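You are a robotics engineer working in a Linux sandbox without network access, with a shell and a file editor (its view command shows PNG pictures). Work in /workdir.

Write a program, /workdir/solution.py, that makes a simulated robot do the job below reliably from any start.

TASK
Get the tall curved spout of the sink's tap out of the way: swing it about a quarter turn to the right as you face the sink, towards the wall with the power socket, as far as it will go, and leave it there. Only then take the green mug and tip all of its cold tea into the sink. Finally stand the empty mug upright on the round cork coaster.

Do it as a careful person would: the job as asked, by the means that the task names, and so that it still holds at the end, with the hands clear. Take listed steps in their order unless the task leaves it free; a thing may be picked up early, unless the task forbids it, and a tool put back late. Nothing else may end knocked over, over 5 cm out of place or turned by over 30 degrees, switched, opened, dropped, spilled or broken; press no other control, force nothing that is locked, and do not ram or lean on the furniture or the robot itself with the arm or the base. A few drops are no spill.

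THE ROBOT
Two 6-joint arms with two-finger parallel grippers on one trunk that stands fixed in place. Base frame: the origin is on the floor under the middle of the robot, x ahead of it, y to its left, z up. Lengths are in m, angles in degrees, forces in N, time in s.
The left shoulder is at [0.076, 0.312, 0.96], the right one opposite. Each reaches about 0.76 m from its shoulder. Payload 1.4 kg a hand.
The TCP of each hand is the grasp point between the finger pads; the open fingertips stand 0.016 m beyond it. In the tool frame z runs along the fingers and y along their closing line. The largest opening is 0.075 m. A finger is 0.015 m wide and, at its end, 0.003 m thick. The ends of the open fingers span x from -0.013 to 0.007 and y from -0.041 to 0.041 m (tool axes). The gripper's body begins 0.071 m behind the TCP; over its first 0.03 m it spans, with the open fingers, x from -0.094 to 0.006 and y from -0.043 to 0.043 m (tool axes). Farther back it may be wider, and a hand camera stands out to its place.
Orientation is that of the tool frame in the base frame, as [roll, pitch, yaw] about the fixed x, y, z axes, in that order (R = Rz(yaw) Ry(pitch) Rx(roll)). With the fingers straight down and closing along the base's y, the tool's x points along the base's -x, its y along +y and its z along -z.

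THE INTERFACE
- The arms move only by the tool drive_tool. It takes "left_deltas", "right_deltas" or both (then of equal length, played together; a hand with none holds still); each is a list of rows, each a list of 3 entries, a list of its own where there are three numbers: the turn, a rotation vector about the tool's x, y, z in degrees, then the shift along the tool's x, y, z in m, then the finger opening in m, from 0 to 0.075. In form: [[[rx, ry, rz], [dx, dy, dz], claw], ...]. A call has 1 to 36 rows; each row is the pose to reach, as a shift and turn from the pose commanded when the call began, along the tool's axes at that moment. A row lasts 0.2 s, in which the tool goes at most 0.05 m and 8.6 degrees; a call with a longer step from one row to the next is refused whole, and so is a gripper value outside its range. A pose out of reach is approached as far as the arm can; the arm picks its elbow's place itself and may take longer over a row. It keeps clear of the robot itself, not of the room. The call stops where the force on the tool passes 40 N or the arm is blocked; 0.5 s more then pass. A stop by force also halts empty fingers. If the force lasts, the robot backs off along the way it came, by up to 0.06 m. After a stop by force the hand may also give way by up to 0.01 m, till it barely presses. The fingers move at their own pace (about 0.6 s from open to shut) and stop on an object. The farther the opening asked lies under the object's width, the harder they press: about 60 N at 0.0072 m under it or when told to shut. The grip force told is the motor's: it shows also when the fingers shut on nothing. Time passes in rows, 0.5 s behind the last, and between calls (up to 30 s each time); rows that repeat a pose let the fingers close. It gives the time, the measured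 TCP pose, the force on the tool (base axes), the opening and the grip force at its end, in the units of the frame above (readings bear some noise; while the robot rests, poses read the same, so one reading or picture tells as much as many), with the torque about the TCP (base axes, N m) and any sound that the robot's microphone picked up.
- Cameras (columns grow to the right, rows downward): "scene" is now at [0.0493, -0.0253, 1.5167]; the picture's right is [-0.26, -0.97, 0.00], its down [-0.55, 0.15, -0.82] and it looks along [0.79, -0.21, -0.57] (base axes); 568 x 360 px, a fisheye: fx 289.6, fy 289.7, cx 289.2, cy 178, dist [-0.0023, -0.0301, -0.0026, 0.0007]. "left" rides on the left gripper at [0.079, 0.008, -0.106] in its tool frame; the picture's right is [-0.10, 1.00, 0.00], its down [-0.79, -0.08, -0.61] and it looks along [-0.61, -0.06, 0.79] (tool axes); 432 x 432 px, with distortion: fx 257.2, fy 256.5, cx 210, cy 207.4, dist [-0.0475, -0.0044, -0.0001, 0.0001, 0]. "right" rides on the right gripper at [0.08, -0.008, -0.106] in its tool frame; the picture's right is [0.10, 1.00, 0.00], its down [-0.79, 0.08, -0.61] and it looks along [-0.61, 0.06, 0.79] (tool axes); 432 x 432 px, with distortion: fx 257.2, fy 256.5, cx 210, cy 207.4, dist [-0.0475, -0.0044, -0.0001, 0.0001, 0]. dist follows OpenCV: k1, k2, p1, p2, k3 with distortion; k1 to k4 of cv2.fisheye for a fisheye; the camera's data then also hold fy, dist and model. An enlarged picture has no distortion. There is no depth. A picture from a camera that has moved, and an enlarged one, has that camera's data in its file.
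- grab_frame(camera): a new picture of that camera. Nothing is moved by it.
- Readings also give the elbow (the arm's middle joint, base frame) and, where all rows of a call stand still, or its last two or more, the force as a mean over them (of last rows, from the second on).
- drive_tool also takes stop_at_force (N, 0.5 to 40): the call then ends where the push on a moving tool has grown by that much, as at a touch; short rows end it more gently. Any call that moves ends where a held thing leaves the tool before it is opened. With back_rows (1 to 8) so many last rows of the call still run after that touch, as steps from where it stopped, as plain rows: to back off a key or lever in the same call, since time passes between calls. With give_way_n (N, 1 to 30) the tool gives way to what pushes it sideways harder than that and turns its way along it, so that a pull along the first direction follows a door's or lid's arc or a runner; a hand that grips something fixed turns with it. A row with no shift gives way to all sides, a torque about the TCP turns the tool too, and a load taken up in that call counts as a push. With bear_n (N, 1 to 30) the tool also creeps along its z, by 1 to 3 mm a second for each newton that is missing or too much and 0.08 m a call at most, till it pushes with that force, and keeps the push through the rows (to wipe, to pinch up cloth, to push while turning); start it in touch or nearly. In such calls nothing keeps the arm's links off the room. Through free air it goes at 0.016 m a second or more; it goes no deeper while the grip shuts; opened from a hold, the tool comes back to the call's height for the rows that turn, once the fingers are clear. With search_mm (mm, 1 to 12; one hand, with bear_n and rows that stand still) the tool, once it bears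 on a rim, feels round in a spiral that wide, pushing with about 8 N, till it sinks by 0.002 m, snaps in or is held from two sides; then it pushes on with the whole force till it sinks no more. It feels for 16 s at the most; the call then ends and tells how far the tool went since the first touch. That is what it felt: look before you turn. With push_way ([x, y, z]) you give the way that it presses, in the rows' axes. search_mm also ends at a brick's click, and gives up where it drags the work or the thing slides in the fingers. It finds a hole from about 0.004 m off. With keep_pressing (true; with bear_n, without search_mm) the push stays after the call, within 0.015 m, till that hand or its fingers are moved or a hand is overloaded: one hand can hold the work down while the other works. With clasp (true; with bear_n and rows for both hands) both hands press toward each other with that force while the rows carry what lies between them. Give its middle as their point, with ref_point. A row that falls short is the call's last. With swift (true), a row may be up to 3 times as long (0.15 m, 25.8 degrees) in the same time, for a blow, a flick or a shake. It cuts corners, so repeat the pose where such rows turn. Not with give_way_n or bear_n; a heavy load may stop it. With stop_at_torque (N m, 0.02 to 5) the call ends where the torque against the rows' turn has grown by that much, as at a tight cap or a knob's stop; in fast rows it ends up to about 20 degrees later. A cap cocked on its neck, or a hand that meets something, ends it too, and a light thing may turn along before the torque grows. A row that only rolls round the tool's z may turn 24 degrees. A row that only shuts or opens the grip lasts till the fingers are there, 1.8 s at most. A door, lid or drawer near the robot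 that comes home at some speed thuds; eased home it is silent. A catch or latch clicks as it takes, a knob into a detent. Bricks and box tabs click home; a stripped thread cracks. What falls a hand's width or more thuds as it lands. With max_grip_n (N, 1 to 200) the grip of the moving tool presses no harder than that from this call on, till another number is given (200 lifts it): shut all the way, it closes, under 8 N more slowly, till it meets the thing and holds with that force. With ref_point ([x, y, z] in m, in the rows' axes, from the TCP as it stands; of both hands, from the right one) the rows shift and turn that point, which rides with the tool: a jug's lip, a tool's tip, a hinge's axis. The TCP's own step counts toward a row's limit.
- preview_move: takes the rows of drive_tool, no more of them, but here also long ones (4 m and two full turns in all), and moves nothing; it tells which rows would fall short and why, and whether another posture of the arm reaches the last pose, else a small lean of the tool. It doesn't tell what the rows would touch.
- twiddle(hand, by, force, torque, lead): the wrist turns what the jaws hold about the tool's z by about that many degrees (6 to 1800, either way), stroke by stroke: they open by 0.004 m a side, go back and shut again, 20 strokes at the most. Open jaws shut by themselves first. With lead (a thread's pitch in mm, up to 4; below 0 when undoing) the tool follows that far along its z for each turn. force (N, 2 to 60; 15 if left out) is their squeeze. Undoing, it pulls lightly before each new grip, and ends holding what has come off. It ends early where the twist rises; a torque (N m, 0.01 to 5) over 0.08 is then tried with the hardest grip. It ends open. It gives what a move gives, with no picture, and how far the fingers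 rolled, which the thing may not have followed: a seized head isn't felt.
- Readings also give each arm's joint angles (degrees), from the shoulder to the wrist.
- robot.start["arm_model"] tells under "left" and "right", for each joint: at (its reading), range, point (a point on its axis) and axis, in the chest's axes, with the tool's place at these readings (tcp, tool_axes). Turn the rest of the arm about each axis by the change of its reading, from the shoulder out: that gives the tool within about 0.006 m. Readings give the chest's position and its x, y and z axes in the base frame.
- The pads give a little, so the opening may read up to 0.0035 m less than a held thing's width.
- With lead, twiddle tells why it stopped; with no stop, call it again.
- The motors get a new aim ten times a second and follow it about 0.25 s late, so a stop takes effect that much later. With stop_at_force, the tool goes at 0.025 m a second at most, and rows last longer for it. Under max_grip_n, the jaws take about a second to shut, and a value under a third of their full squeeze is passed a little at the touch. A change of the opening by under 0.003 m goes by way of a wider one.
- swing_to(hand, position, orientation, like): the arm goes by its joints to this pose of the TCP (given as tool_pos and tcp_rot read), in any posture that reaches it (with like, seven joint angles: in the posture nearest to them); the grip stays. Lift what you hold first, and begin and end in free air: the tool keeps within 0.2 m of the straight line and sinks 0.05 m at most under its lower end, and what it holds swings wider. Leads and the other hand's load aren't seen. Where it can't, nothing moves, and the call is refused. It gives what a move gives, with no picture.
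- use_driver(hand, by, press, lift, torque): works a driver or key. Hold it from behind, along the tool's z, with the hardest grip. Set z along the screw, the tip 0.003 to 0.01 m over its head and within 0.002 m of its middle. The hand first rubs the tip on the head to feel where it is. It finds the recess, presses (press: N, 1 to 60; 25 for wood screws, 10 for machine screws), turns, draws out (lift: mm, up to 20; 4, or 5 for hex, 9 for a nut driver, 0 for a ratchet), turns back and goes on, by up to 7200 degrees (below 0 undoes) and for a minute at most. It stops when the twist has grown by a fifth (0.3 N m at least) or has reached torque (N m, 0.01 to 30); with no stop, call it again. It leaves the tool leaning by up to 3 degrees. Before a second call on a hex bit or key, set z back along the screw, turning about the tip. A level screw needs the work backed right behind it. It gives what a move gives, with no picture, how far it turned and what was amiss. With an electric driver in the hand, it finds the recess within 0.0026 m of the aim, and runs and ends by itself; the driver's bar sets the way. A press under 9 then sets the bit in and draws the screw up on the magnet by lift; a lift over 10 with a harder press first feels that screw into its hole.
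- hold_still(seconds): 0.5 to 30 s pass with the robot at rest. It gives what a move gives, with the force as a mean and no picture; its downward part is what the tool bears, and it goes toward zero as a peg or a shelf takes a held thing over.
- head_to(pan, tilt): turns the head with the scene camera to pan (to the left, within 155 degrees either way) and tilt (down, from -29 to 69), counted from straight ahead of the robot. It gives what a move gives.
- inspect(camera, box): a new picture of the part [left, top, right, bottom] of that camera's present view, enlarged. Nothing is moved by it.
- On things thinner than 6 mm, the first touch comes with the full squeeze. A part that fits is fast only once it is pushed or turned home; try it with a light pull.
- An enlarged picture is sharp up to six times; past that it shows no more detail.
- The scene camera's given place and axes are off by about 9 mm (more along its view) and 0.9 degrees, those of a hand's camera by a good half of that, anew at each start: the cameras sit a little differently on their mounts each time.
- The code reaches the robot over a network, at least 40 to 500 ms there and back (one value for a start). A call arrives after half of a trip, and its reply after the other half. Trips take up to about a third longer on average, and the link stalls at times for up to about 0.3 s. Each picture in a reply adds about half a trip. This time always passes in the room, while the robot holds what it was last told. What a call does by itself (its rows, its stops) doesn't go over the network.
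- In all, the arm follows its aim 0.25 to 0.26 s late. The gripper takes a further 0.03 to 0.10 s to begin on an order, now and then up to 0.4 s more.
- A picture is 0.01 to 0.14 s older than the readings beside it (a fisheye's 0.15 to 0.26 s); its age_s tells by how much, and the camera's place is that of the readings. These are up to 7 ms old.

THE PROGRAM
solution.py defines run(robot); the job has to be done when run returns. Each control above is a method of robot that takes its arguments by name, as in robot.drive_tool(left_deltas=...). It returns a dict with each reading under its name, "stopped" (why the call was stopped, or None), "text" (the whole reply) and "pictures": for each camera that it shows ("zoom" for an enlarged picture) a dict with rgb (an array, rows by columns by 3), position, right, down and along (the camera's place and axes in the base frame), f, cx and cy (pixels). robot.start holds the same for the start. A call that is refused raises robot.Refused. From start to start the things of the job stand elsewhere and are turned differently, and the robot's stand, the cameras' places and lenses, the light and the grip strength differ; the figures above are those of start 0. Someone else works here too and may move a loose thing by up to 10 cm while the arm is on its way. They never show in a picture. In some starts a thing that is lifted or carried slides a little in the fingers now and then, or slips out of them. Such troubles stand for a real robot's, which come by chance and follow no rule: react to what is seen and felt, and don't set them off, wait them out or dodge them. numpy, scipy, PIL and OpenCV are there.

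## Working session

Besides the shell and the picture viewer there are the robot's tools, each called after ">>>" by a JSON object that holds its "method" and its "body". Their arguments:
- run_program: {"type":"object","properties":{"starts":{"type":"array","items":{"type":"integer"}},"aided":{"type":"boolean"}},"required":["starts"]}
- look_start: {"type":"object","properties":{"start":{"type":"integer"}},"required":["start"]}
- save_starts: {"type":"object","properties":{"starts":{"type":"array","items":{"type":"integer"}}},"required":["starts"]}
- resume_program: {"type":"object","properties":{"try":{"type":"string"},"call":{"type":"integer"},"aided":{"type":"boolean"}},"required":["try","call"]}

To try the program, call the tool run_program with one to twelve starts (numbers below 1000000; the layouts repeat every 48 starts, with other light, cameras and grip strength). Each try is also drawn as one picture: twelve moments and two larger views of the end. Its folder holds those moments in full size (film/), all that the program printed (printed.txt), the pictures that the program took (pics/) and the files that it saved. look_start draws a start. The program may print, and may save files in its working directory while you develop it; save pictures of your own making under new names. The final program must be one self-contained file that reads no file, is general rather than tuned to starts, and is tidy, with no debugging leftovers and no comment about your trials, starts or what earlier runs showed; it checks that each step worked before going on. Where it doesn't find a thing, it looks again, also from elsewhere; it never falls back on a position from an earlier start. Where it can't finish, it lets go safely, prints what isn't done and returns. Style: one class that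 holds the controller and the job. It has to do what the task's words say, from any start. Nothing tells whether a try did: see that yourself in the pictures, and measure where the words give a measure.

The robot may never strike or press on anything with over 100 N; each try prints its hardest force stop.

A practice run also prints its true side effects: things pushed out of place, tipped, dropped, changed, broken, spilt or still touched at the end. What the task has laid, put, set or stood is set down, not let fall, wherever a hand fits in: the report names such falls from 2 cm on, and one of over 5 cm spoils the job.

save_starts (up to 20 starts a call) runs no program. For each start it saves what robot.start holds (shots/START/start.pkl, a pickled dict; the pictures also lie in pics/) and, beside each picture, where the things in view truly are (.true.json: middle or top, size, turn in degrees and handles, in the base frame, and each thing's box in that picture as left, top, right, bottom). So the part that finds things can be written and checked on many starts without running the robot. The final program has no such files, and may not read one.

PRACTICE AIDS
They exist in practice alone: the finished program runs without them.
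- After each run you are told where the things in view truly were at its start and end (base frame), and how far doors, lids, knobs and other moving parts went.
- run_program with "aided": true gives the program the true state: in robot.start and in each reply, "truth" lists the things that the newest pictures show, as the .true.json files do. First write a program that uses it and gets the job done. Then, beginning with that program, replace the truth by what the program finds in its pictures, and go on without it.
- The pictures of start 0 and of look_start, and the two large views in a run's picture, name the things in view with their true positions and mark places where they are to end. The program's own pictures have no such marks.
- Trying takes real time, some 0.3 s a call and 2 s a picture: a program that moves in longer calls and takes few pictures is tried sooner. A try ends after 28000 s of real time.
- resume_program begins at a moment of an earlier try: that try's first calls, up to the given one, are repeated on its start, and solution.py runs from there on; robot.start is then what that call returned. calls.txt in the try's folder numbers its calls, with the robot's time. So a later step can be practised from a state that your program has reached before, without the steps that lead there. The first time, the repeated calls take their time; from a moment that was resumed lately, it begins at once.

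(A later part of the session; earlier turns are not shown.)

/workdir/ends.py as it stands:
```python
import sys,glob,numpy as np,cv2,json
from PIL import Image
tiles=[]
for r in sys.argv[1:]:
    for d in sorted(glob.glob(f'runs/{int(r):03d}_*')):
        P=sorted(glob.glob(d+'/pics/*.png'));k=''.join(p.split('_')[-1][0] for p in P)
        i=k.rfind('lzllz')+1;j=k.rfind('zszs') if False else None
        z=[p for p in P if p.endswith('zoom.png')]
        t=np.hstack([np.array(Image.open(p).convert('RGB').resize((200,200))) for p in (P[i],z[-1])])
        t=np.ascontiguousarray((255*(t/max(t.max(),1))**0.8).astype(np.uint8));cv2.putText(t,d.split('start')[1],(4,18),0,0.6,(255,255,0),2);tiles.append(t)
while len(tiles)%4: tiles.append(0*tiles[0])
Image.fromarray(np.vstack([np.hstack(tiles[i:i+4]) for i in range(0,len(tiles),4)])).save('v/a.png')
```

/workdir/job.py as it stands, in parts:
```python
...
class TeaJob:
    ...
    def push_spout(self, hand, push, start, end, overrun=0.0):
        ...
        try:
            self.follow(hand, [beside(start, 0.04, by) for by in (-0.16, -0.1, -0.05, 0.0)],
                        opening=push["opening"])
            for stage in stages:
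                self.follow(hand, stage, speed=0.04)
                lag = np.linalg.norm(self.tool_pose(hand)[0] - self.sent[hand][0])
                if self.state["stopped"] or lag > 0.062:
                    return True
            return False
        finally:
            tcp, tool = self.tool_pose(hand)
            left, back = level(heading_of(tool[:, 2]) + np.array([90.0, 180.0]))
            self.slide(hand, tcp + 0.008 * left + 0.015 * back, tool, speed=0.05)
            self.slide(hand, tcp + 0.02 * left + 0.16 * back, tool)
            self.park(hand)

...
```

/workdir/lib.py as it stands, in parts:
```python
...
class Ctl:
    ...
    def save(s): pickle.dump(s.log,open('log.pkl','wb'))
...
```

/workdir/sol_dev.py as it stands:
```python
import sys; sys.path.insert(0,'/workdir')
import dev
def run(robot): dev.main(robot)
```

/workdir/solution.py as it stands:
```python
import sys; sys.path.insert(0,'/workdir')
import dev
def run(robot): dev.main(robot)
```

View /workdir/v/a.png

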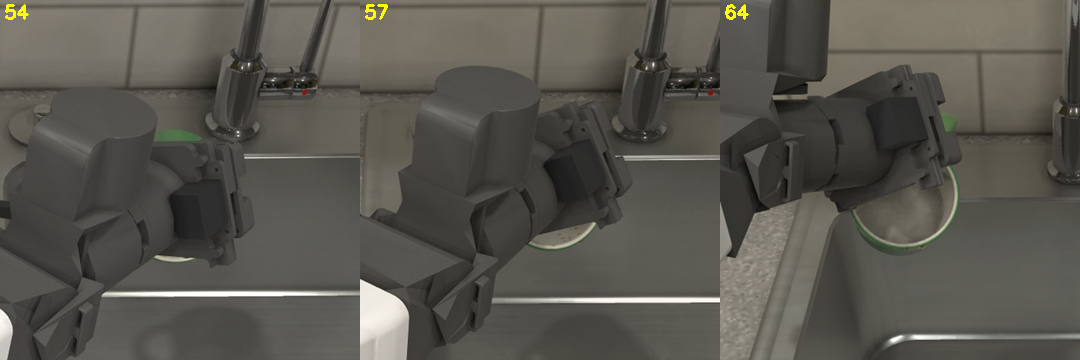

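```bash
cd /workdir && python3 - <<'EOF'
s=open('job.py').read()
old='''            return False
        finally:
'''
new='''            return False
        except Setback:
            return "blocked" in (self.state["stopped"] or "")
        finally:
'''
assert s.count(old)==1
s=s.replace(old,new)
open('job.py','w').write(s)
EOF
awk 'length>100' job.py; python3 -m pyflakes job.py 2>/dev/null; cp job.py job_v7.py; cp job.py solution.py; grep -n -E "open\(|pickle|import|truth" solution.py
```

```text
5:import cv2
6:import numpy as np
7:from scipy.optimize import least_squares
8:from scipy.spatial import cKDTree
9:from scipy.spatial.transform import Rotation
```

>>> {"method": "run_program", "body": {"starts": [42066,9439,48704,94524,22406,62259,29765,62220,95814,60151,98154,27086]}}

```text
start 42066: the program ran to its end; ended at 130 s after 70 calls; force stops 0; side effects: none; picture: runs/041_start42066/film.png
truly, at the start (base frame, m): tap spout middle [0.811, -0.137, 1.182], turned to -30.0 degrees (shut 0.0, open 60.0); mug middle [0.417, 0.196, 0.957], turned 54.0 degrees; sink bowl middle [0.644, -0.176, 0.752], turned -90.0 degrees; coaster top [0.665, 0.204, 0.916], turned -80.0 degrees; kitchen scale tare button middle [0.442, 0.525, 0.929], slid to -0.0 (shut 0.0, open 0.002); sponge middle [0.448, 0.38, 0.926]; kitchen scale middle [0.528, 0.58, 0.919], turned -90.0 degrees; tap lever middle [0.878, -0.235, 0.982], turned to -0.0 degrees (shut 0.0, open 40.0); tumbler middle [0.628, 0.404, 0.956], turned -90.0 degrees; top service counter drawer middle [0.575, 0.493, 0.779], slid to 0.0 (shut 0.0, open 0.475); mug middle [0.488, -0.74, 0.957], turned -120.0 degrees
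truly, at the end (base frame, m): tap spout middle [0.839, -0.243, 1.182], turned to 60.0 degrees (shut 0.0, open 60.0); mug middle [0.679, 0.213, 0.963], turned 36.0 degrees; sink bowl middle [0.644, -0.176, 0.752], turned -90.0 degrees; coaster top [0.665, 0.204, 0.916], turned -80.0 degrees; sponge middle [0.448, 0.38, 0.926]; kitchen scale middle [0.528, 0.58, 0.919], turned -90.0 degrees; mug middle [0.488, -0.74, 0.957], turned -120.0 degrees
truly, parts that move: tap spout turns from 0 (shut) to 60 (open) degrees: -30 at the start, -30 to 60 on the way, 60 at the end; kitchen scale tare button slides from 0 (shut) to 2 (open) mm: -0 at the start, -0 to -0 on the way, -0 at the end; tap lever turns from 0 (shut) to 40 (open) degrees: -0 at the start, -0 to -0 on the way, -0 at the end; top service counter drawer slides from 0 (shut) to 475 (open) mm: 0 at the start, 0 to 0 on the way, 0 at the end; second service counter drawer slides from 0 (shut) to 475 (open) mm: 0 at the start, 0 to 0 on the way, 0 at the end; spray bottle trigger turns from 0 (shut) to 20 (open) degrees: -0 at the start, -0 to -0 on the way, -0 at the end

start 9439: the program ran to its end; ended at 179 s after 91 calls; force stops 0; side effects: none; picture: runs/041_start9439/film.png
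truly, at the start (base frame, m): tap spout middle [0.811, 0.063, 1.182], turned to -30.0 degrees (shut 0.0, open 60.0); mug middle [0.451, 0.354, 0.957], turned 59.0 degrees; sink bowl middle [0.644, 0.024, 0.752], turned -90.0 degrees; coaster top [0.689, 0.385, 0.916], turned -71.0 degrees; mug middle [0.488, -0.54, 0.957], turned -120.0 degrees; sponge middle [0.448, 0.58, 0.926]; teapot middle [0.508, -0.74, 0.969], turned -100.0 degrees; teapot lid middle [0.507, -0.744, 1.039], turned -100.0 degrees; tumbler middle [0.628, 0.528, 0.956], turned -90.0 degrees; coaster middle [0.689, 0.385, 0.913], turned -71.0 degrees
truly, at the end (base frame, m): tap spout middle [0.839, -0.043, 1.182], turned to 60.0 degrees (shut 0.0, open 60.0); mug middle [0.69, 0.406, 0.963], turned 79.0 degrees; sink bowl middle [0.644, 0.024, 0.752], turned -90.0 degrees; coaster top [0.689, 0.385, 0.916], turned -72.0 degrees; sponge middle [0.448, 0.58, 0.926]; mug middle [0.488, -0.54, 0.957], turned -120.0 degrees; teapot lid middle [0.507, -0.744, 1.039], turned -100.0 degrees; teapot middle [0.508, -0.74, 0.969], turned -100.0 degrees; tumbler middle [0.628, 0.528, 0.956], turned -90.0 degrees; kitchen scale middle [0.528, 0.78, 0.919], turned -90.0 degrees
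truly, parts that move: tap spout turns from 0 (shut) to 60 (open) degrees: -30 at the start, -30 to 60 on the way, 60 at the end; kitchen scale tare button slides from 0 (shut) to 2 (open) mm: -0 at the start, -0 to -0 on the way, -0 at the end; tap lever turns from 0 (shut) to 40 (open) degrees: -0 at the start, -0 to -0 on the way, -0 at the end; top service counter drawer slides from 0 (shut) to 475 (open) mm: 0 at the start, 0 to 0 on the way, 0 at the end

start 48704: the program ran to its end; ended at 186 s after 96 calls; force stops 0; side effects: none; picture: runs/041_start48704/film.png
truly, at the start (base frame, m): tap spout middle [0.861, 0.013, 1.182], turned to -30.0 degrees (shut 0.0, open 60.0); mug middle [0.433, 0.301, 0.957], turned 140.0 degrees; sink bowl middle [0.695, -0.026, 0.752], turned -90.0 degrees; coaster top [0.627, 0.296, 0.916], turned 125.0 degrees; coaster middle [0.627, 0.296, 0.913], turned 125.0 degrees; sponge middle [0.498, 0.53, 0.926]; mug middle [0.538, -0.59, 0.957], turned -120.0 degrees
truly, at the end (base frame, m): tap spout middle [0.889, -0.093, 1.182], turned to 60.0 degrees (shut 0.0, open 60.0); mug middle [0.606, 0.301, 0.963], turned 153.0 degrees; sink bowl middle [0.695, -0.026, 0.752], turned -90.0 degrees; sponge middle [0.498, 0.53, 0.926]; mug middle [0.538, -0.59, 0.957], turned -120.0 degrees; teapot lid middle [0.557, -0.794, 1.039], turned -100.0 degrees; teapot middle [0.558, -0.79, 0.969], turned -100.0 degrees; kitchen scale middle [0.578, 0.73, 0.919], turned -90.0 degrees
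truly, parts that move: tap spout turns from 0 (shut) to 60 (open) degrees: -30 at the start, -30 to 60 on the way, 60 at the end; kitchen scale tare button slides from 0 (shut) to 2 (open) mm: -0 at the start, -0 to -0 on the way, -0 at the end; tap lever turns from 0 (shut) to 40 (open) degrees: -0 at the start, -0 to -0 on the way, -0 at the end; top service counter drawer slides from 0 (shut) to 475 (open) mm: 0 at the start, 0 to 0 on the way, 0 at the end

start 94524: the program ran to its end; ended at 227 s after 118 calls; force stops 0; side effects: none; picture: runs/041_start94524/film.png
truly, at the start (base frame, m): tap spout middle [0.861, 0.013, 1.182], turned to -30.0 degrees (shut 0.0, open 60.0); mug middle [0.476, 0.401, 0.957], turned -162.0 degrees; sink bowl middle [0.695, -0.026, 0.752], turned -90.0 degrees; coaster top [0.713, 0.297, 0.916], turned -147.0 degrees; sponge middle [0.498, 0.53, 0.926]; mug middle [0.538, -0.59, 0.957], turned -120.0 degrees; coaster middle [0.713, 0.297, 0.913], turned -147.0 degrees
truly, at the end (base frame, m): tap spout middle [0.889, -0.093, 1.182], turned to 60.0 degrees (shut 0.0, open 60.0); mug middle [0.698, 0.296, 0.963], turned -176.0 degrees; sink bowl middle [0.695, -0.026, 0.752], turned -90.0 degrees; coaster top [0.713, 0.297, 0.916], turned -147.0 degrees; sponge middle [0.498, 0.53, 0.926]; mug middle [0.538, -0.59, 0.957], turned -120.0 degrees; teapot lid middle [0.557, -0.794, 1.039], turned -100.0 degrees
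truly, parts that move: tap spout turns from 0 (shut) to 60 (open) degrees: -30 at the start, -30 to 60 on the way, 60 at the end; kitchen scale tare button slides from 0 (shut) to 2 (open) mm: -0 at the start, -0 to -0 on the way, -0 at the end; tap lever turns from 0 (shut) to 40 (open) degrees: -0 at the start, -0 to -0 on the way, -0 at the end; top service counter drawer slides from 0 (shut) to 475 (open) mm: 0 at the start, 0 to 0 on the way, 0 at the end; second service counter drawer slides from 0 (shut) to 475 (open) mm: 0 at the start, 0 to 0 on the way, 0 at the end

start 22406: the program ran to its end; ended at 173 s after 103 calls; force stops 0; side effects: none; picture: runs/041_start22406/film.png
truly, at the start (base frame, m): tap spout middle [0.811, -0.037, 1.182], turned to -30.0 degrees (shut 0.0, open 60.0); mug middle [0.453, 0.245, 0.958], turned 87.0 degrees; sink bowl middle [0.644, -0.076, 0.752], turned -90.0 degrees; coaster top [0.604, 0.274, 0.916], turned 27.0 degrees; sponge middle [0.448, 0.48, 0.926]; kitchen scale tare button middle [0.442, 0.625, 0.929], slid to -0.0 (shut 0.0, open 0.002); kitchen scale middle [0.528, 0.68, 0.919], turned -90.0 degrees; tumbler middle [0.628, 0.525, 0.956], turned -90.0 degrees; tap lever middle [0.878, -0.135, 0.982], turned to -0.0 degrees (shut 0.0, open 40.0); coaster middle [0.604, 0.274, 0.913], turned 27.0 degrees; mug middle [0.488, -0.64, 0.957], turned -120.0 degrees; top service counter drawer middle [0.575, 0.593, 0.779], slid to 0.0 (shut 0.0, open 0.475)
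truly, at the end (base frame, m): tap spout middle [0.839, -0.143, 1.182], turned to 60.0 degrees (shut 0.0, open 60.0); mug middle [0.615, 0.289, 0.963], turned 58.0 degrees; sink bowl middle [0.644, -0.076, 0.752], turned -90.0 degrees; coaster top [0.604, 0.274, 0.916], turned 27.0 degrees; sponge middle [0.448, 0.48, 0.926]; mug middle [0.488, -0.64, 0.957], turned -120.0 degrees; kitchen scale middle [0.528, 0.68, 0.919], turned -90.0 degrees; teapot lid middle [0.507, -0.844, 1.039], turned -100.0 degrees; tumbler middle [0.628, 0.525, 0.956], turned -90.0 degrees; teapot middle [0.508, -0.84, 0.969], turned -100.0 degrees
truly, parts that move: tap spout turns from 0 (shut) to 60 (open) degrees: -30 at the start, -30 to 60 on the way, 60 at the end; kitchen scale tare button slides from 0 (shut) to 2 (open) mm: -0 at the start, -0 to -0 on the way, -0 at the end; tap lever turns from 0 (shut) to 40 (open) degrees: -0 at the start, -0 to -0 on the way, -0 at the end; top service counter drawer slides from 0 (shut) to 475 (open) mm: 0 at the start, 0 to 0 on the way, 0 at the end

start 62259: the program ran to its end; ended at 130 s after 72 calls; force stops 0; side effects: none; picture: runs/041_start62259/film.png
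truly, at the start (base frame, m): tap spout middle [0.811, -0.037, 1.182], turned to -30.0 degrees (shut 0.0, open 60.0); mug middle [0.415, 0.306, 0.957], turned 111.0 degrees; sink bowl middle [0.644, -0.076, 0.752], turned -90.0 degrees; coaster top [0.596, 0.255, 0.916], turned -39.0 degrees; sponge middle [0.448, 0.48, 0.926]; kitchen scale middle [0.528, 0.68, 0.919], turned -90.0 degrees; tumbler middle [0.628, 0.524, 0.956], turned -90.0 degrees; tap lever middle [0.878, -0.135, 0.982], turned to -0.0 degrees (shut 0.0, open 40.0); coaster middle [0.596, 0.255, 0.913], turned -39.0 degrees; mug middle [0.488, -0.64, 0.957], turned -120.0 degrees; top service counter drawer middle [0.575, 0.593, 0.779], slid to 0.0 (shut 0.0, open 0.475)
truly, at the end (base frame, m): tap spout middle [0.839, -0.143, 1.182], turned to 60.0 degrees (shut 0.0, open 60.0); mug middle [0.576, 0.259, 0.963], turned 164.0 degrees; sink bowl middle [0.644, -0.076, 0.752], turned -90.0 degrees; sponge middle [0.448, 0.48, 0.926]; mug middle [0.488, -0.64, 0.957], turned -120.0 degrees; kitchen scale middle [0.528, 0.68, 0.919], turned -90.0 degrees; teapot lid middle [0.507, -0.844, 1.039], turned -100.0 degrees; tumbler middle [0.628, 0.524, 0.956], turned -90.0 degrees; teapot middle [0.508, -0.84, 0.969], turned -100.0 degrees
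truly, parts that move: tap spout turns from 0 (shut) to 60 (open) degrees: -30 at the start, -30 to 60 on the way, 60 at the end; tap lever turns from 0 (shut) to 40 (open) degrees: -0 at the start, -0 to -0 on the way, -0 at the end; top service counter drawer slides from 0 (shut) to 475 (open) mm: 0 at the start, 0 to 0 on the way, 0 at the end; kitchen scale tare button slides from 0 (shut) to 2 (open) mm: -0 at the start, -0 to -0 on the way, -0 at the end

start 29765: the program ran to its end; ended at 252 s after 170 calls; force stops 0; side effects: none; picture: runs/041_start29765/film.png
truly, at the start (base frame, m): tap spout middle [0.811, -0.137, 1.182], turned to -30.0 degrees (shut 0.0, open 60.0); mug middle [0.428, 0.22, 0.957], turned 56.0 degrees; sink bowl middle [0.644, -0.176, 0.752], turned -90.0 degrees; coaster top [0.712, 0.153, 0.916], turned 119.0 degrees; kitchen scale tare button middle [0.442, 0.525, 0.929], slid to -0.0 (shut 0.0, open 0.002); sponge middle [0.448, 0.38, 0.926]; kitchen scale middle [0.528, 0.58, 0.919], turned -90.0 degrees; tap lever middle [0.878, -0.235, 0.982], turned to -0.0 degrees (shut 0.0, open 40.0); top service counter drawer middle [0.575, 0.493, 0.779], slid to 0.0 (shut 0.0, open 0.475); mug middle [0.488, -0.74, 0.957], turned -120.0 degrees; tumbler middle [0.659, 0.37, 0.956], turned -90.0 degrees
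truly, at the end (base frame, m): tap spout middle [0.839, -0.243, 1.182], turned to 60.0 degrees (shut 0.0, open 60.0); mug middle [0.723, 0.168, 0.963], turned 38.0 degrees; sink bowl middle [0.644, -0.176, 0.752], turned -90.0 degrees; coaster top [0.712, 0.153, 0.916], turned 119.0 degrees; sponge middle [0.448, 0.38, 0.926]; mug middle [0.488, -0.74, 0.957], turned -120.0 degrees; kitchen scale middle [0.528, 0.58, 0.919], turned -90.0 degrees
truly, parts that move: tap spout turns from 0 (shut) to 60 (open) degrees: -30 at the start, -30 to 60 on the way, 60 at the end; kitchen scale tare button slides from 0 (shut) to 2 (open) mm: -0 at the start, -0 to -0 on the way, -0 at the end; tap lever turns from 0 (shut) to 40 (open) degrees: -0 at the start, -0 to -0 on the way, -0 at the end; top service counter drawer slides from 0 (shut) to 475 (open) mm: 0 at the start, 0 to 0 on the way, 0 at the end; second service counter drawer slides from 0 (shut) to 475 (open) mm: 0 at the start, 0 to 0 on the way, 0 at the end

start 62220: the program ran to its end; ended at 176 s after 92 calls; force stops 0; side effects: none; picture: runs/041_start62220/film.png
truly, at the start (base frame, m): tap spout middle [0.861, 0.013, 1.182], turned to -30.0 degrees (shut 0.0, open 60.0); mug middle [0.476, 0.401, 0.957], turned -162.0 degrees; sink bowl middle [0.695, -0.026, 0.752], turned -90.0 degrees; coaster top [0.713, 0.297, 0.916], turned -147.0 degrees; sponge middle [0.498, 0.53, 0.926]; mug middle [0.538, -0.59, 0.957], turned -120.0 degrees; coaster middle [0.713, 0.297, 0.913], turned -147.0 degrees
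truly, at the end (base frame, m): tap spout middle [0.889, -0.093, 1.182], turned to 60.0 degrees (shut 0.0, open 60.0); mug middle [0.697, 0.293, 0.963], turned -150.0 degrees; sink bowl middle [0.695, -0.026, 0.752], turned -90.0 degrees; coaster top [0.713, 0.297, 0.916], turned -147.0 degrees; sponge middle [0.498, 0.53, 0.926]; mug middle [0.538, -0.59, 0.957], turned -120.0 degrees; teapot lid middle [0.557, -0.794, 1.039], turned -100.0 degrees; teapot middle [0.558, -0.79, 0.969], turned -100.0 degrees
truly, parts that move: tap spout turns from 0 (shut) to 60 (open) degrees: -30 at the start, -30 to 60 on the way, 60 at the end; kitchen scale tare button slides from 0 (shut) to 2 (open) mm: -0 at the start, -0 to -0 on the way, -0 at the end; tap lever turns from 0 (shut) to 40 (open) degrees: -0 at the start, -0 to -0 on the way, -0 at the end; top service counter drawer slides from 0 (shut) to 475 (open) mm: 0 at the start, 0 to 0 on the way, 0 at the end; second service counter drawer slides from 0 (shut) to 475 (open) mm: 0 at the start, 0 to 0 on the way, 0 at the end

start 95814: the program ran to its end; ended at 148 s after 72 calls; force stops 0; side effects: none; picture: runs/041_start95814/film.png
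truly, at the start (base frame, m): tap spout middle [0.811, -0.237, 1.182], turned to -30.0 degrees (shut 0.0, open 60.0); mug middle [0.414, 0.067, 0.957], turned 87.0 degrees; sink bowl middle [0.644, -0.276, 0.752], turned -90.0 degrees; coaster top [0.69, 0.067, 0.916], turned 68.0 degrees; kitchen scale tare button middle [0.442, 0.425, 0.929], slid to -0.0 (shut 0.0, open 0.002); sponge middle [0.448, 0.28, 0.926]; kitchen scale middle [0.528, 0.48, 0.919], turned -90.0 degrees; tap lever middle [0.878, -0.335, 0.982], turned to -0.0 degrees (shut 0.0, open 40.0); coaster middle [0.69, 0.067, 0.913], turned 68.0 degrees; top service counter drawer middle [0.575, 0.393, 0.779], slid to 0.0 (shut 0.0, open 0.475); sink stopper middle [0.872, -0.086, 0.926], turned -90.0 degrees
truly, at the end (base frame, m): tap spout middle [0.839, -0.343, 1.182], turned to 60.0 degrees (shut 0.0, open 60.0); mug middle [0.682, 0.081, 0.963], turned 134.0 degrees; sink bowl middle [0.644, -0.276, 0.752], turned -90.0 degrees; coaster top [0.69, 0.067, 0.916], turned 68.0 degrees; kitchen scale middle [0.528, 0.48, 0.919], turned -90.0 degrees; sponge middle [0.448, 0.28, 0.926]; mug middle [0.488, -0.84, 0.957], turned -120.0 degrees
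truly, parts that move: tap spout turns from 0 (shut) to 60 (open) degrees: -30 at the start, -30 to 60 on the way, 60 at the end; kitchen scale tare button slides from 0 (shut) to 2 (open) mm: -0 at the start, -0 to -0 on the way, -0 at the end; tap lever turns from 0 (shut) to 40 (open) degrees: -0 at the start, -0 to -0 on the way, -0 at the end; top service counter drawer slides from 0 (shut) to 475 (open) mm: 0 at the start, 0 to 0 on the way, 0 at the end

start 60151: the program ran to its end; ended at 139 s after 75 calls; force stops 0; side effects: none; picture: runs/041_start60151/film.png
truly, at the start (base frame, m): tap spout middle [0.811, -0.087, 1.182], turned to -30.0 degrees (shut 0.0, open 60.0); mug middle [0.394, 0.207, 0.957], turned -32.0 degrees; sink bowl middle [0.644, -0.126, 0.752], turned -90.0 degrees; coaster top [0.651, 0.228, 0.916], turned -93.0 degrees; sponge middle [0.448, 0.43, 0.926]; kitchen scale middle [0.528, 0.63, 0.919], turned -90.0 degrees; mug middle [0.488, -0.69, 0.957], turned -120.0 degrees; tumbler middle [0.628, 0.488, 0.956], turned -90.0 degrees; tap lever middle [0.878, -0.185, 0.982], turned to -0.0 degrees (shut 0.0, open 40.0); top service counter drawer middle [0.575, 0.543, 0.779], slid to 0.0 (shut 0.0, open 0.475)
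truly, at the end (base frame, m): tap spout middle [0.839, -0.193, 1.182], turned to 60.0 degrees (shut 0.0, open 60.0); mug middle [0.673, 0.224, 0.963], turned -16.0 degrees; sink bowl middle [0.644, -0.126, 0.752], turned -90.0 degrees; coaster top [0.651, 0.228, 0.916], turned -93.0 degrees; sponge middle [0.448, 0.43, 0.926]; mug middle [0.488, -0.69, 0.957], turned -120.0 degrees; kitchen scale middle [0.528, 0.63, 0.919], turned -90.0 degrees; tumbler middle [0.628, 0.488, 0.956], turned -90.0 degrees
truly, parts that move: tap spout turns from 0 (shut) to 60 (open) degrees: -30 at the start, -30 to 60 on the way, 60 at the end; tap lever turns from 0 (shut) to 40 (open) degrees: -0 at the start, -0 to -0 on the way, -0 at the end; top service counter drawer slides from 0 (shut) to 475 (open) mm: 0 at the start, 0 to 0 on the way, 0 at the end; kitchen scale tare button slides from 0 (shut) to 2 (open) mm: -0 at the start, -0 to -0 on the way, -0 at the end

start 98154: the program ran to its end; ended at 148 s after 80 calls; force stops 0; side effects: none; picture: runs/041_start98154/film.png
truly, at the start (base frame, m): tap spout middle [0.811, -0.037, 1.182], turned to -30.0 degrees (shut 0.0, open 60.0); mug middle [0.376, 0.233, 0.957], turned 97.0 degrees; sink bowl middle [0.644, -0.076, 0.752], turned -90.0 degrees; coaster top [0.614, 0.326, 0.916], turned 38.0 degrees; sponge middle [0.448, 0.48, 0.926]; tumbler middle [0.597, 0.47, 0.956], turned -90.0 degrees; kitchen scale middle [0.528, 0.68, 0.919], turned -90.0 degrees; tap lever middle [0.878, -0.135, 0.982], turned to -0.0 degrees (shut 0.0, open 40.0); coaster middle [0.614, 0.326, 0.913], turned 38.0 degrees; mug middle [0.488, -0.64, 0.957], turned -120.0 degrees; top service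 counter drawer middle [0.575, 0.593, 0.779], slid to 0.0 (shut 0.0, open 0.475)
truly, at the end (base frame, m): tap spout middle [0.839, -0.143, 1.182], turned to 60.0 degrees (shut 0.0, open 60.0); mug middle [0.598, 0.333, 0.963], turned -175.0 degrees; sink bowl middle [0.644, -0.076, 0.752], turned -90.0 degrees; coaster top [0.614, 0.326, 0.916], turned 37.0 degrees; sponge middle [0.448, 0.48, 0.926]; mug middle [0.488, -0.64, 0.957], turned -120.0 degrees; kitchen scale middle [0.528, 0.68, 0.919], turned -90.0 degrees; tumbler middle [0.597, 0.47, 0.956], turned -90.0 degrees; teapot lid middle [0.507, -0.844, 1.039], turned -100.0 degrees; teapot middle [0.508, -0.84, 0.969], turned -100.0 degrees
truly, parts that move: tap spout turns from 0 (shut) to 60 (open) degrees: -30 at the start, -30 to 60 on the way, 60 at the end; tap lever turns from 0 (shut) to 40 (open) degrees: -0 at the start, -0 to -0 on the way, -0 at the end; top service counter drawer slides from 0 (shut) to 475 (open) mm: 0 at the start, 0 to 0 on the way, 0 at the end; kitchen scale tare button slides from 0 (shut) to 2 (open) mm: -0 at the start, -0 to -0 on the way, -0 at the end; second service counter drawer slides from 0 (shut) to 475 (open) mm: 0 at the start, 0 to 0 on the way, 0 at the end

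start 27086: the program ran to its end; ended at 150 s after 80 calls; force stops 0; side effects: none; picture: runs/041_start27086/film.png
truly, at the start (base frame, m): tap spout middle [0.811, -0.037, 1.182], turned to -30.0 degrees (shut 0.0, open 60.0); mug middle [0.412, 0.306, 0.957], turned -132.0 degrees; sink bowl middle [0.644, -0.076, 0.752], turned -90.0 degrees; coaster top [0.745, 0.292, 0.916], turned -36.0 degrees; sponge middle [0.448, 0.48, 0.926]; kitchen scale middle [0.528, 0.68, 0.919], turned -90.0 degrees; tap lever middle [0.878, -0.135, 0.982], turned to -0.0 degrees (shut 0.0, open 40.0); mug middle [0.488, -0.64, 0.957], turned -120.0 degrees; top service counter drawer middle [0.575, 0.593, 0.779], slid to 0.0 (shut 0.0, open 0.475)
truly, at the end (base frame, m): tap spout middle [0.839, -0.143, 1.182], turned to 60.0 degrees (shut 0.0, open 60.0); mug middle [0.744, 0.28, 0.963], turned -102.0 degrees; sink bowl middle [0.644, -0.076, 0.752], turned -90.0 degrees; coaster top [0.745, 0.292, 0.916], turned -36.0 degrees; sponge middle [0.448, 0.48, 0.926]; mug middle [0.488, -0.64, 0.957], turned -120.0 degrees; kitchen scale middle [0.528, 0.68, 0.919], turned -90.0 degrees; teapot lid middle [0.507, -0.844, 1.039], turned -100.0 degrees
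truly, parts that move: tap spout turns from 0 (shut) to 60 (open) degrees: -30 at the start, -30 to 60 on the way, 60 at the end; tap lever turns from 0 (shut) to 40 (open) degrees: -0 at the start, -0 to -0 on the way, -0 at the end; top service counter drawer slides from 0 (shut) to 475 (open) mm: 0 at the start, 0 to 0 on the way, 0 at the end; kitchen scale tare button slides from 0 (shut) to 2 (open) mm: -0 at the start, -0 to -0 on the way, -0 at the end; second service counter drawer slides from 0 (shut) to 475 (open) mm: 0 at the start, 0 to 0 on the way, 0 at the end; spray bottle trigger turns from 0 (shut) to 20 (open) degrees: -0 at the start, -0 to -0 on the way, -0 at the end
```

```bash
cd /workdir && for d in runs/041_*; do echo $d $(cat $d/printed.txt | head -3) $(ls $d/pics/*.png | sed -E 's/.*_(.).*/\1/' | tr -d '\n'); done; python3 ends.py 41; python3 - <<'EOF'
import numpy as np
D={42066:([.679,.213],36,[.665,.204]),9439:([.69,.406],79,[.689,.385]),48704:([.606,.301],153,[.627,.296]),94524:([.698,.296],-176,[.713,.297]),22406:([.615,.289],58,[.604,.274]),62259:([.576,.259],164,[.596,.255]),29765:([.723,.168],38,[.712,.153]),62220:([.697,.293],-150,[.713,.297]),95814:([.682,.081],134,[.69,.067]),60151:([.673,.224],-16,[.651,.228]),98154:([.598,.333],-175,[.614,.326]),27086:([.744,.28],-102,[.745,.292])}
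for k,(m,y,c) in D.items():
    a=np.array(m)-0.019*np.array([np.cos(np.radians(y)),np.sin(np.radians(y))]);print(k,round(np.linalg.norm(a-c)*1000,1))
EOF
head -5 runs/041_start29765/calls.txt | cut -c1-200
```

```text
runs/041_start22406 lrsszszszszszszzlllllllszszzlllllllllzllzzszsz
runs/041_start27086 lrsszszszszszszzlllllllllzllzzszsz
runs/041_start29765 lrsszszszszszzlllllllszszzlllllllszszzllllllszszzlllllllszszzlllllllllzllzzzszsz
runs/041_start42066 lrsszszszszszzllllllllzllzzszsz
runs/041_start48704 lrsszszszszszszszzllllllllzllzzzszsz
runs/041_start60151 lrsszszszszszzllllllllllzllzzszsz
runs/041_start62220 lrsszszszszszszszzlllllllllzllzzszsz
runs/041_start62259 lrsszszszszszzlllllllllzllzzszsz
runs/041_start9439 lrsszszszszszszszzlllllllllzllzzszsz
runs/041_start94524 lrsszszszszszszszzlllllllszszzlllllllllzllzzszsz
runs/041_start95814 lrsszszszszszzlllllllllzllzzszsz
runs/041_start98154 lrsszszszszszszzlllllllllzllzzszsz
42066 2.6
9439 3.5
48704 5.5
94524 4.0
22406 1.5
62259 2.1
29765 5.2
62220 5.5
95814 5.2
60151 3.9
98154 9.1
27086 7.2
1 2.0 s drive_tool
2 5.0 s drive_tool
3 5.8 s swing_to
4 8.7 s drive_tool
5 11.9 s drive_tool
```

View /workdir/v/a.png

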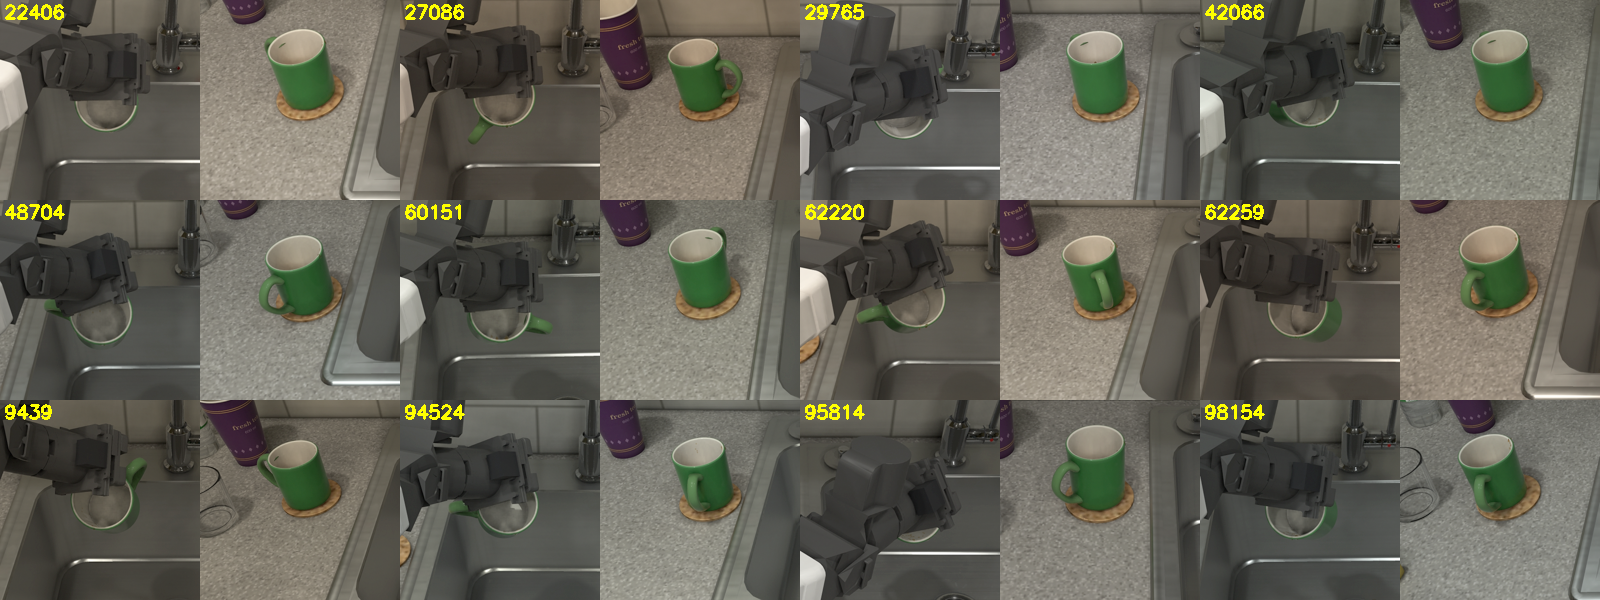

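```bash
cd /workdir && cat > t_re.py <<'EOF'
import sys,glob,re,numpy as np,cv2
from PIL import Image
rows=[]
for d in sys.argv[1:]:
    P=sorted(glob.glob(f'runs/{d}/pics/*.png'));k=''.join(p.split('_')[-1][0] for p in P)
    for m in re.finditer('l{5,}',k):
        ps=P[m.start()+1:m.end()][:7]
        t=[]
        for p in ps:
            a=np.array(Image.open(p).convert('RGB').resize((220,220)));a=np.ascontiguousarray((255*(a/max(a.max(),1))**0.7).astype(np.uint8));cv2.putText(a,d.split('start')[1]+' '+p.split('/')[-1][:3],(4,210),0,0.5,(255,255,0),1);t.append(a)
        while len(t)<7:t.append(0*t[0])
        rows.append(np.hstack(t))
Image.fromarray(np.vstack(rows)).save('v/a.png')
EOF
python3 t_re.py 041_start29765 041_start22406; ls runs/041_start29765 runs/041_start29765/pics | head -20; cat runs/041_start29765/pics/$(ls runs/041_start29765/pics | grep left.json | sed -n 5p)
```

```text
runs/041_start29765:
calls.txt
film
film.png
pics
printed.txt
solution.py

runs/041_start29765/pics:
000_left.json
000_left.png
000_right.json
000_right.png
000_scene.json
000_scene.png
011_scene.json
011_scene.png
012_zoom.json
012_zoom.png
013_scene.json
{"position": [0.2928, 0.2248, 0.9883], "right": [-0.1382, 0.9831, 0.1201], "down": [0.1039, -0.1063, 0.9889], "along": [0.9849, 0.1491, -0.0874], "f": 257.2, "cx": 210.0, "cy": 207.4, "fy": 256.5, "dist": [-0.0475, -0.0044, -0.0001, 0.0001, 0], "model": "radial", "age_s": 0.026}
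```

View /workdir/v/a.png

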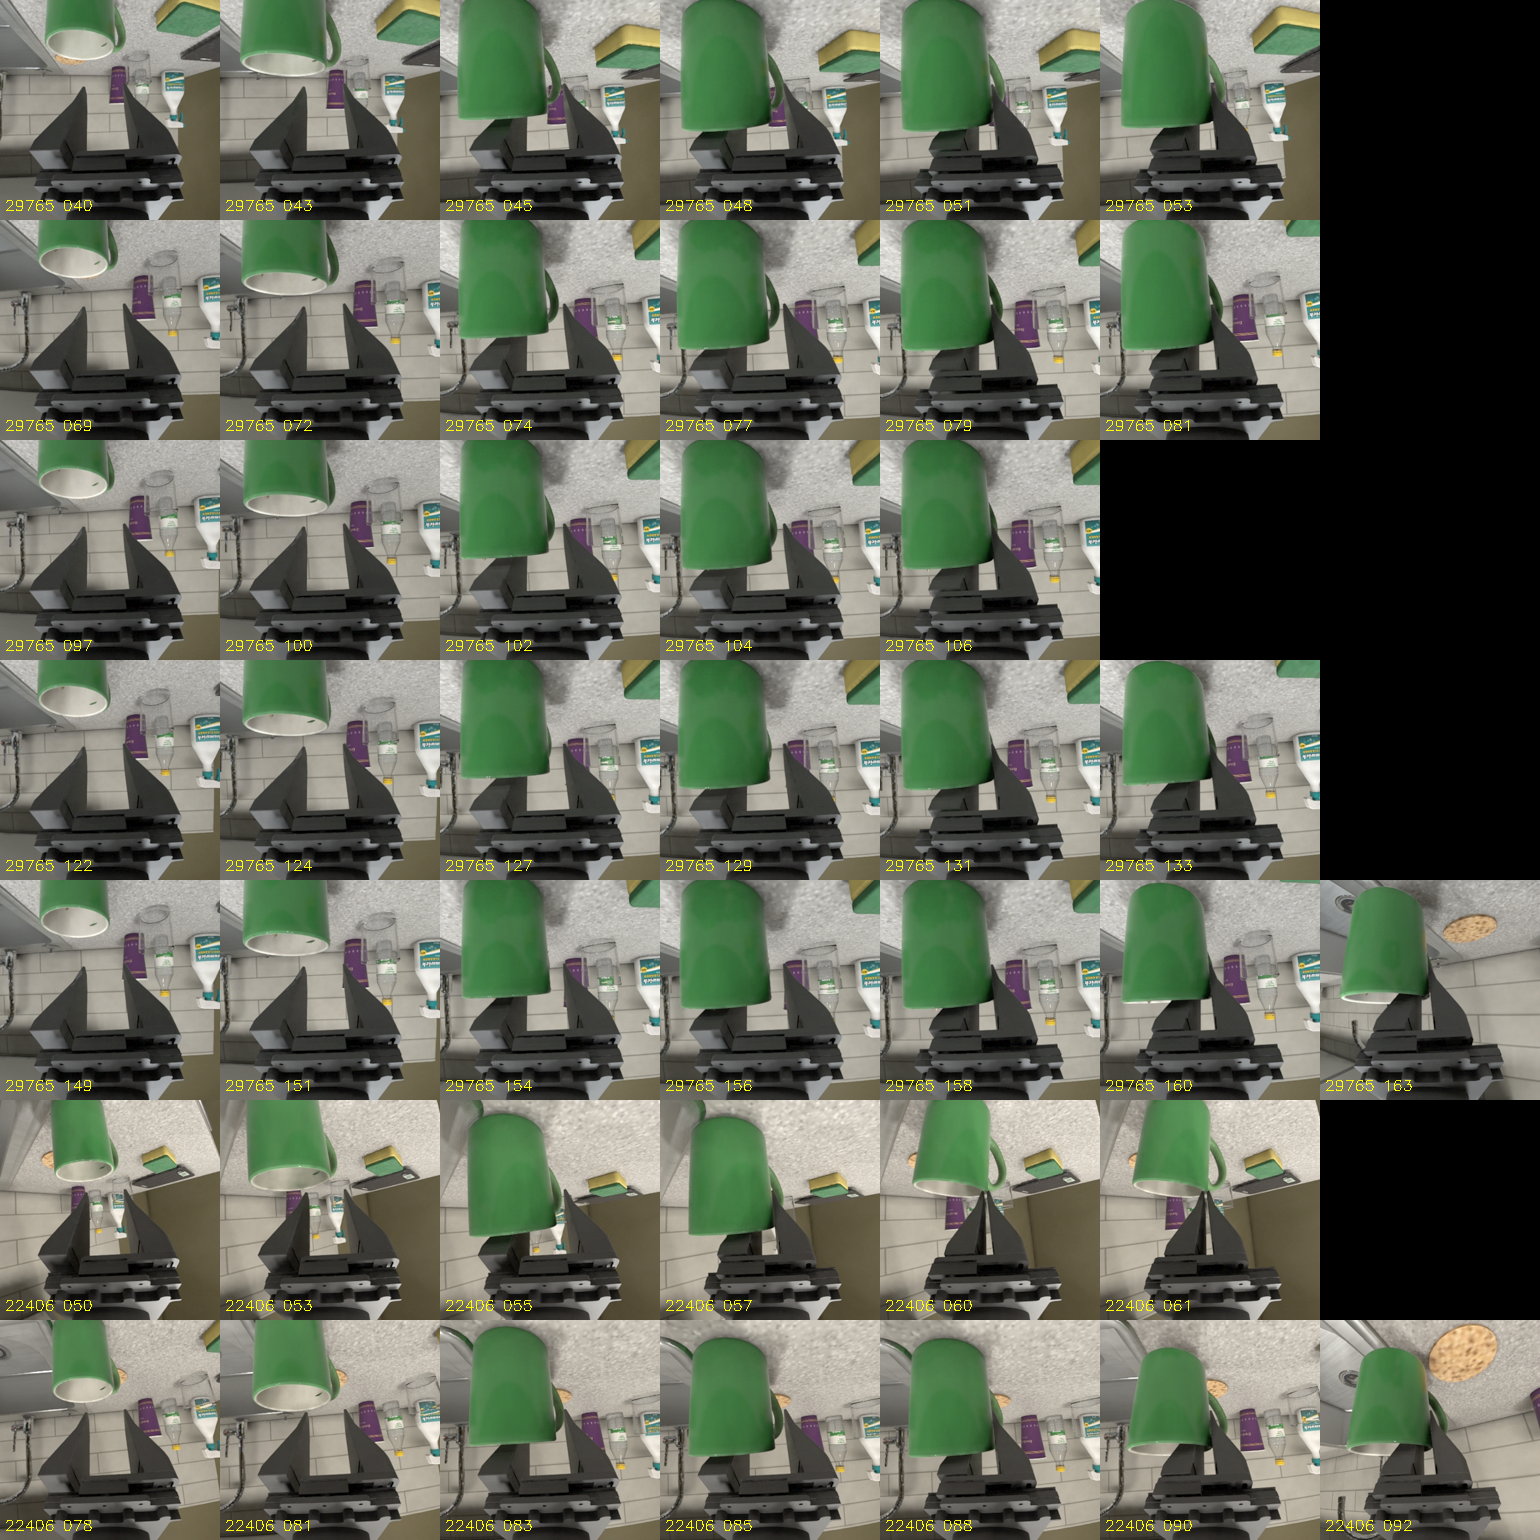

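```bash
cd /workdir && cp sol_dev.py solution.py; sed -n 25,60p runs/041_start29765/calls.txt | tr '\n' ';'; python3 t_re.py 041_start94524
```

```text
25 52.8 s inspect;26 53.1 s grab_frame;27 53.3 s inspect;28 53.6 s grab_frame;29 53.7 s inspect;30 57.8 s drive_tool;31 57.9 s inspect;32 58.1 s grab_frame;33 58.6 s grab_frame;34 61.0 s drive_tool;35 61.1 s grab_frame;36 63.4 s drive_tool;37 63.4 s grab_frame;38 65.0 s drive_tool;39 65.0 s grab_frame;40 71.4 s drive_tool;41 71.5 s grab_frame;42 74.2 s drive_tool;43 74.3 s grab_frame;44 77.7 s drive_tool;45 79.1 s drive_tool;46 80.9 s drive_tool;47 82.7 s drive_tool;48 86.3 s drive_tool;49 87.1 s swing_to;50 87.2 s grab_frame;51 87.3 s inspect;52 87.7 s grab_frame;53 87.8 s inspect;54 91.9 s drive_tool;55 92.0 s inspect;56 92.2 s grab_frame;57 92.7 s grab_frame;58 95.1 s drive_tool;59 95.2 s grab_frame;60 97.5 s drive_tool;
```

>>> {"method": "run_program", "body": {"starts": [29765,94524], "aided": true}}

```text
start 29765: the program ran to its end; ended at 136 s after 76 calls; force stops 0; side effects: none; picture: runs/042_start29765/film.png
truly, at the start (base frame, m): tap spout middle [0.811, -0.137, 1.182], turned to -30.0 degrees (shut 0.0, open 60.0); mug middle [0.428, 0.22, 0.957], turned 56.0 degrees; sink bowl middle [0.644, -0.176, 0.752], turned -90.0 degrees; coaster top [0.712, 0.153, 0.916], turned 119.0 degrees; kitchen scale tare button middle [0.442, 0.525, 0.929], slid to -0.0 (shut 0.0, open 0.002); sponge middle [0.448, 0.38, 0.926]; kitchen scale middle [0.528, 0.58, 0.919], turned -90.0 degrees; tap lever middle [0.878, -0.235, 0.982], turned to -0.0 degrees (shut 0.0, open 40.0); top service counter drawer middle [0.575, 0.493, 0.779], slid to 0.0 (shut 0.0, open 0.475); mug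 middle [0.488, -0.74, 0.957], turned -120.0 degrees; tumbler middle [0.659, 0.37, 0.956], turned -90.0 degrees
truly, at the end (base frame, m): tap spout middle [0.839, -0.243, 1.182], turned to 60.0 degrees (shut 0.0, open 60.0); mug middle [0.721, 0.174, 0.963], turned 58.0 degrees; sink bowl middle [0.644, -0.176, 0.752], turned -90.0 degrees; coaster top [0.713, 0.153, 0.916], turned 119.0 degrees; sponge middle [0.448, 0.38, 0.926]; mug middle [0.488, -0.74, 0.957], turned -120.0 degrees; kitchen scale middle [0.528, 0.58, 0.919], turned -90.0 degrees
truly, parts that move: tap spout turns from 0 (shut) to 60 (open) degrees: -30 at the start, -30 to 60 on the way, 60 at the end; kitchen scale tare button slides from 0 (shut) to 2 (open) mm: -0 at the start, -0 to -0 on the way, -0 at the end; tap lever turns from 0 (shut) to 40 (open) degrees: -0 at the start, -0 to -0 on the way, -0 at the end; top service counter drawer slides from 0 (shut) to 475 (open) mm: 0 at the start, 0 to 0 on the way, 0 at the end

start 94524: the program ran to its end; ended at 232 s after 118 calls; force stops 0; side effects: none; picture: runs/042_start94524/film.png
truly, at the start (base frame, m): tap spout middle [0.861, 0.013, 1.182], turned to -30.0 degrees (shut 0.0, open 60.0); mug middle [0.476, 0.401, 0.957], turned -162.0 degrees; sink bowl middle [0.695, -0.026, 0.752], turned -90.0 degrees; coaster top [0.713, 0.297, 0.916], turned -147.0 degrees; sponge middle [0.498, 0.53, 0.926]; mug middle [0.538, -0.59, 0.957], turned -120.0 degrees; coaster middle [0.713, 0.297, 0.913], turned -147.0 degrees
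truly, at the end (base frame, m): tap spout middle [0.889, -0.093, 1.182], turned to 60.0 degrees (shut 0.0, open 60.0); mug middle [0.697, 0.291, 0.963], turned -151.0 degrees; sink bowl middle [0.695, -0.026, 0.752], turned -90.0 degrees; coaster top [0.713, 0.297, 0.916], turned -147.0 degrees; sponge middle [0.498, 0.53, 0.926]; mug middle [0.538, -0.59, 0.957], turned -120.0 degrees; teapot lid middle [0.557, -0.794, 1.039], turned -100.0 degrees; teapot middle [0.558, -0.79, 0.969], turned -100.0 degrees
truly, parts that move: tap spout turns from 0 (shut) to 60 (open) degrees: -30 at the start, -30 to 60 on the way, 60 at the end; kitchen scale tare button slides from 0 (shut) to 2 (open) mm: -0 at the start, -0 to -0 on the way, -0 at the end; tap lever turns from 0 (shut) to 40 (open) degrees: -0 at the start, -0 to -0 on the way, -0 at the end; top service counter drawer slides from 0 (shut) to 475 (open) mm: 0 at the start, 0 to 0 on the way, 0 at the end; second service counter drawer slides from 0 (shut) to 475 (open) mm: 0 at the start, 0 to 0 on the way, 0 at the end
```

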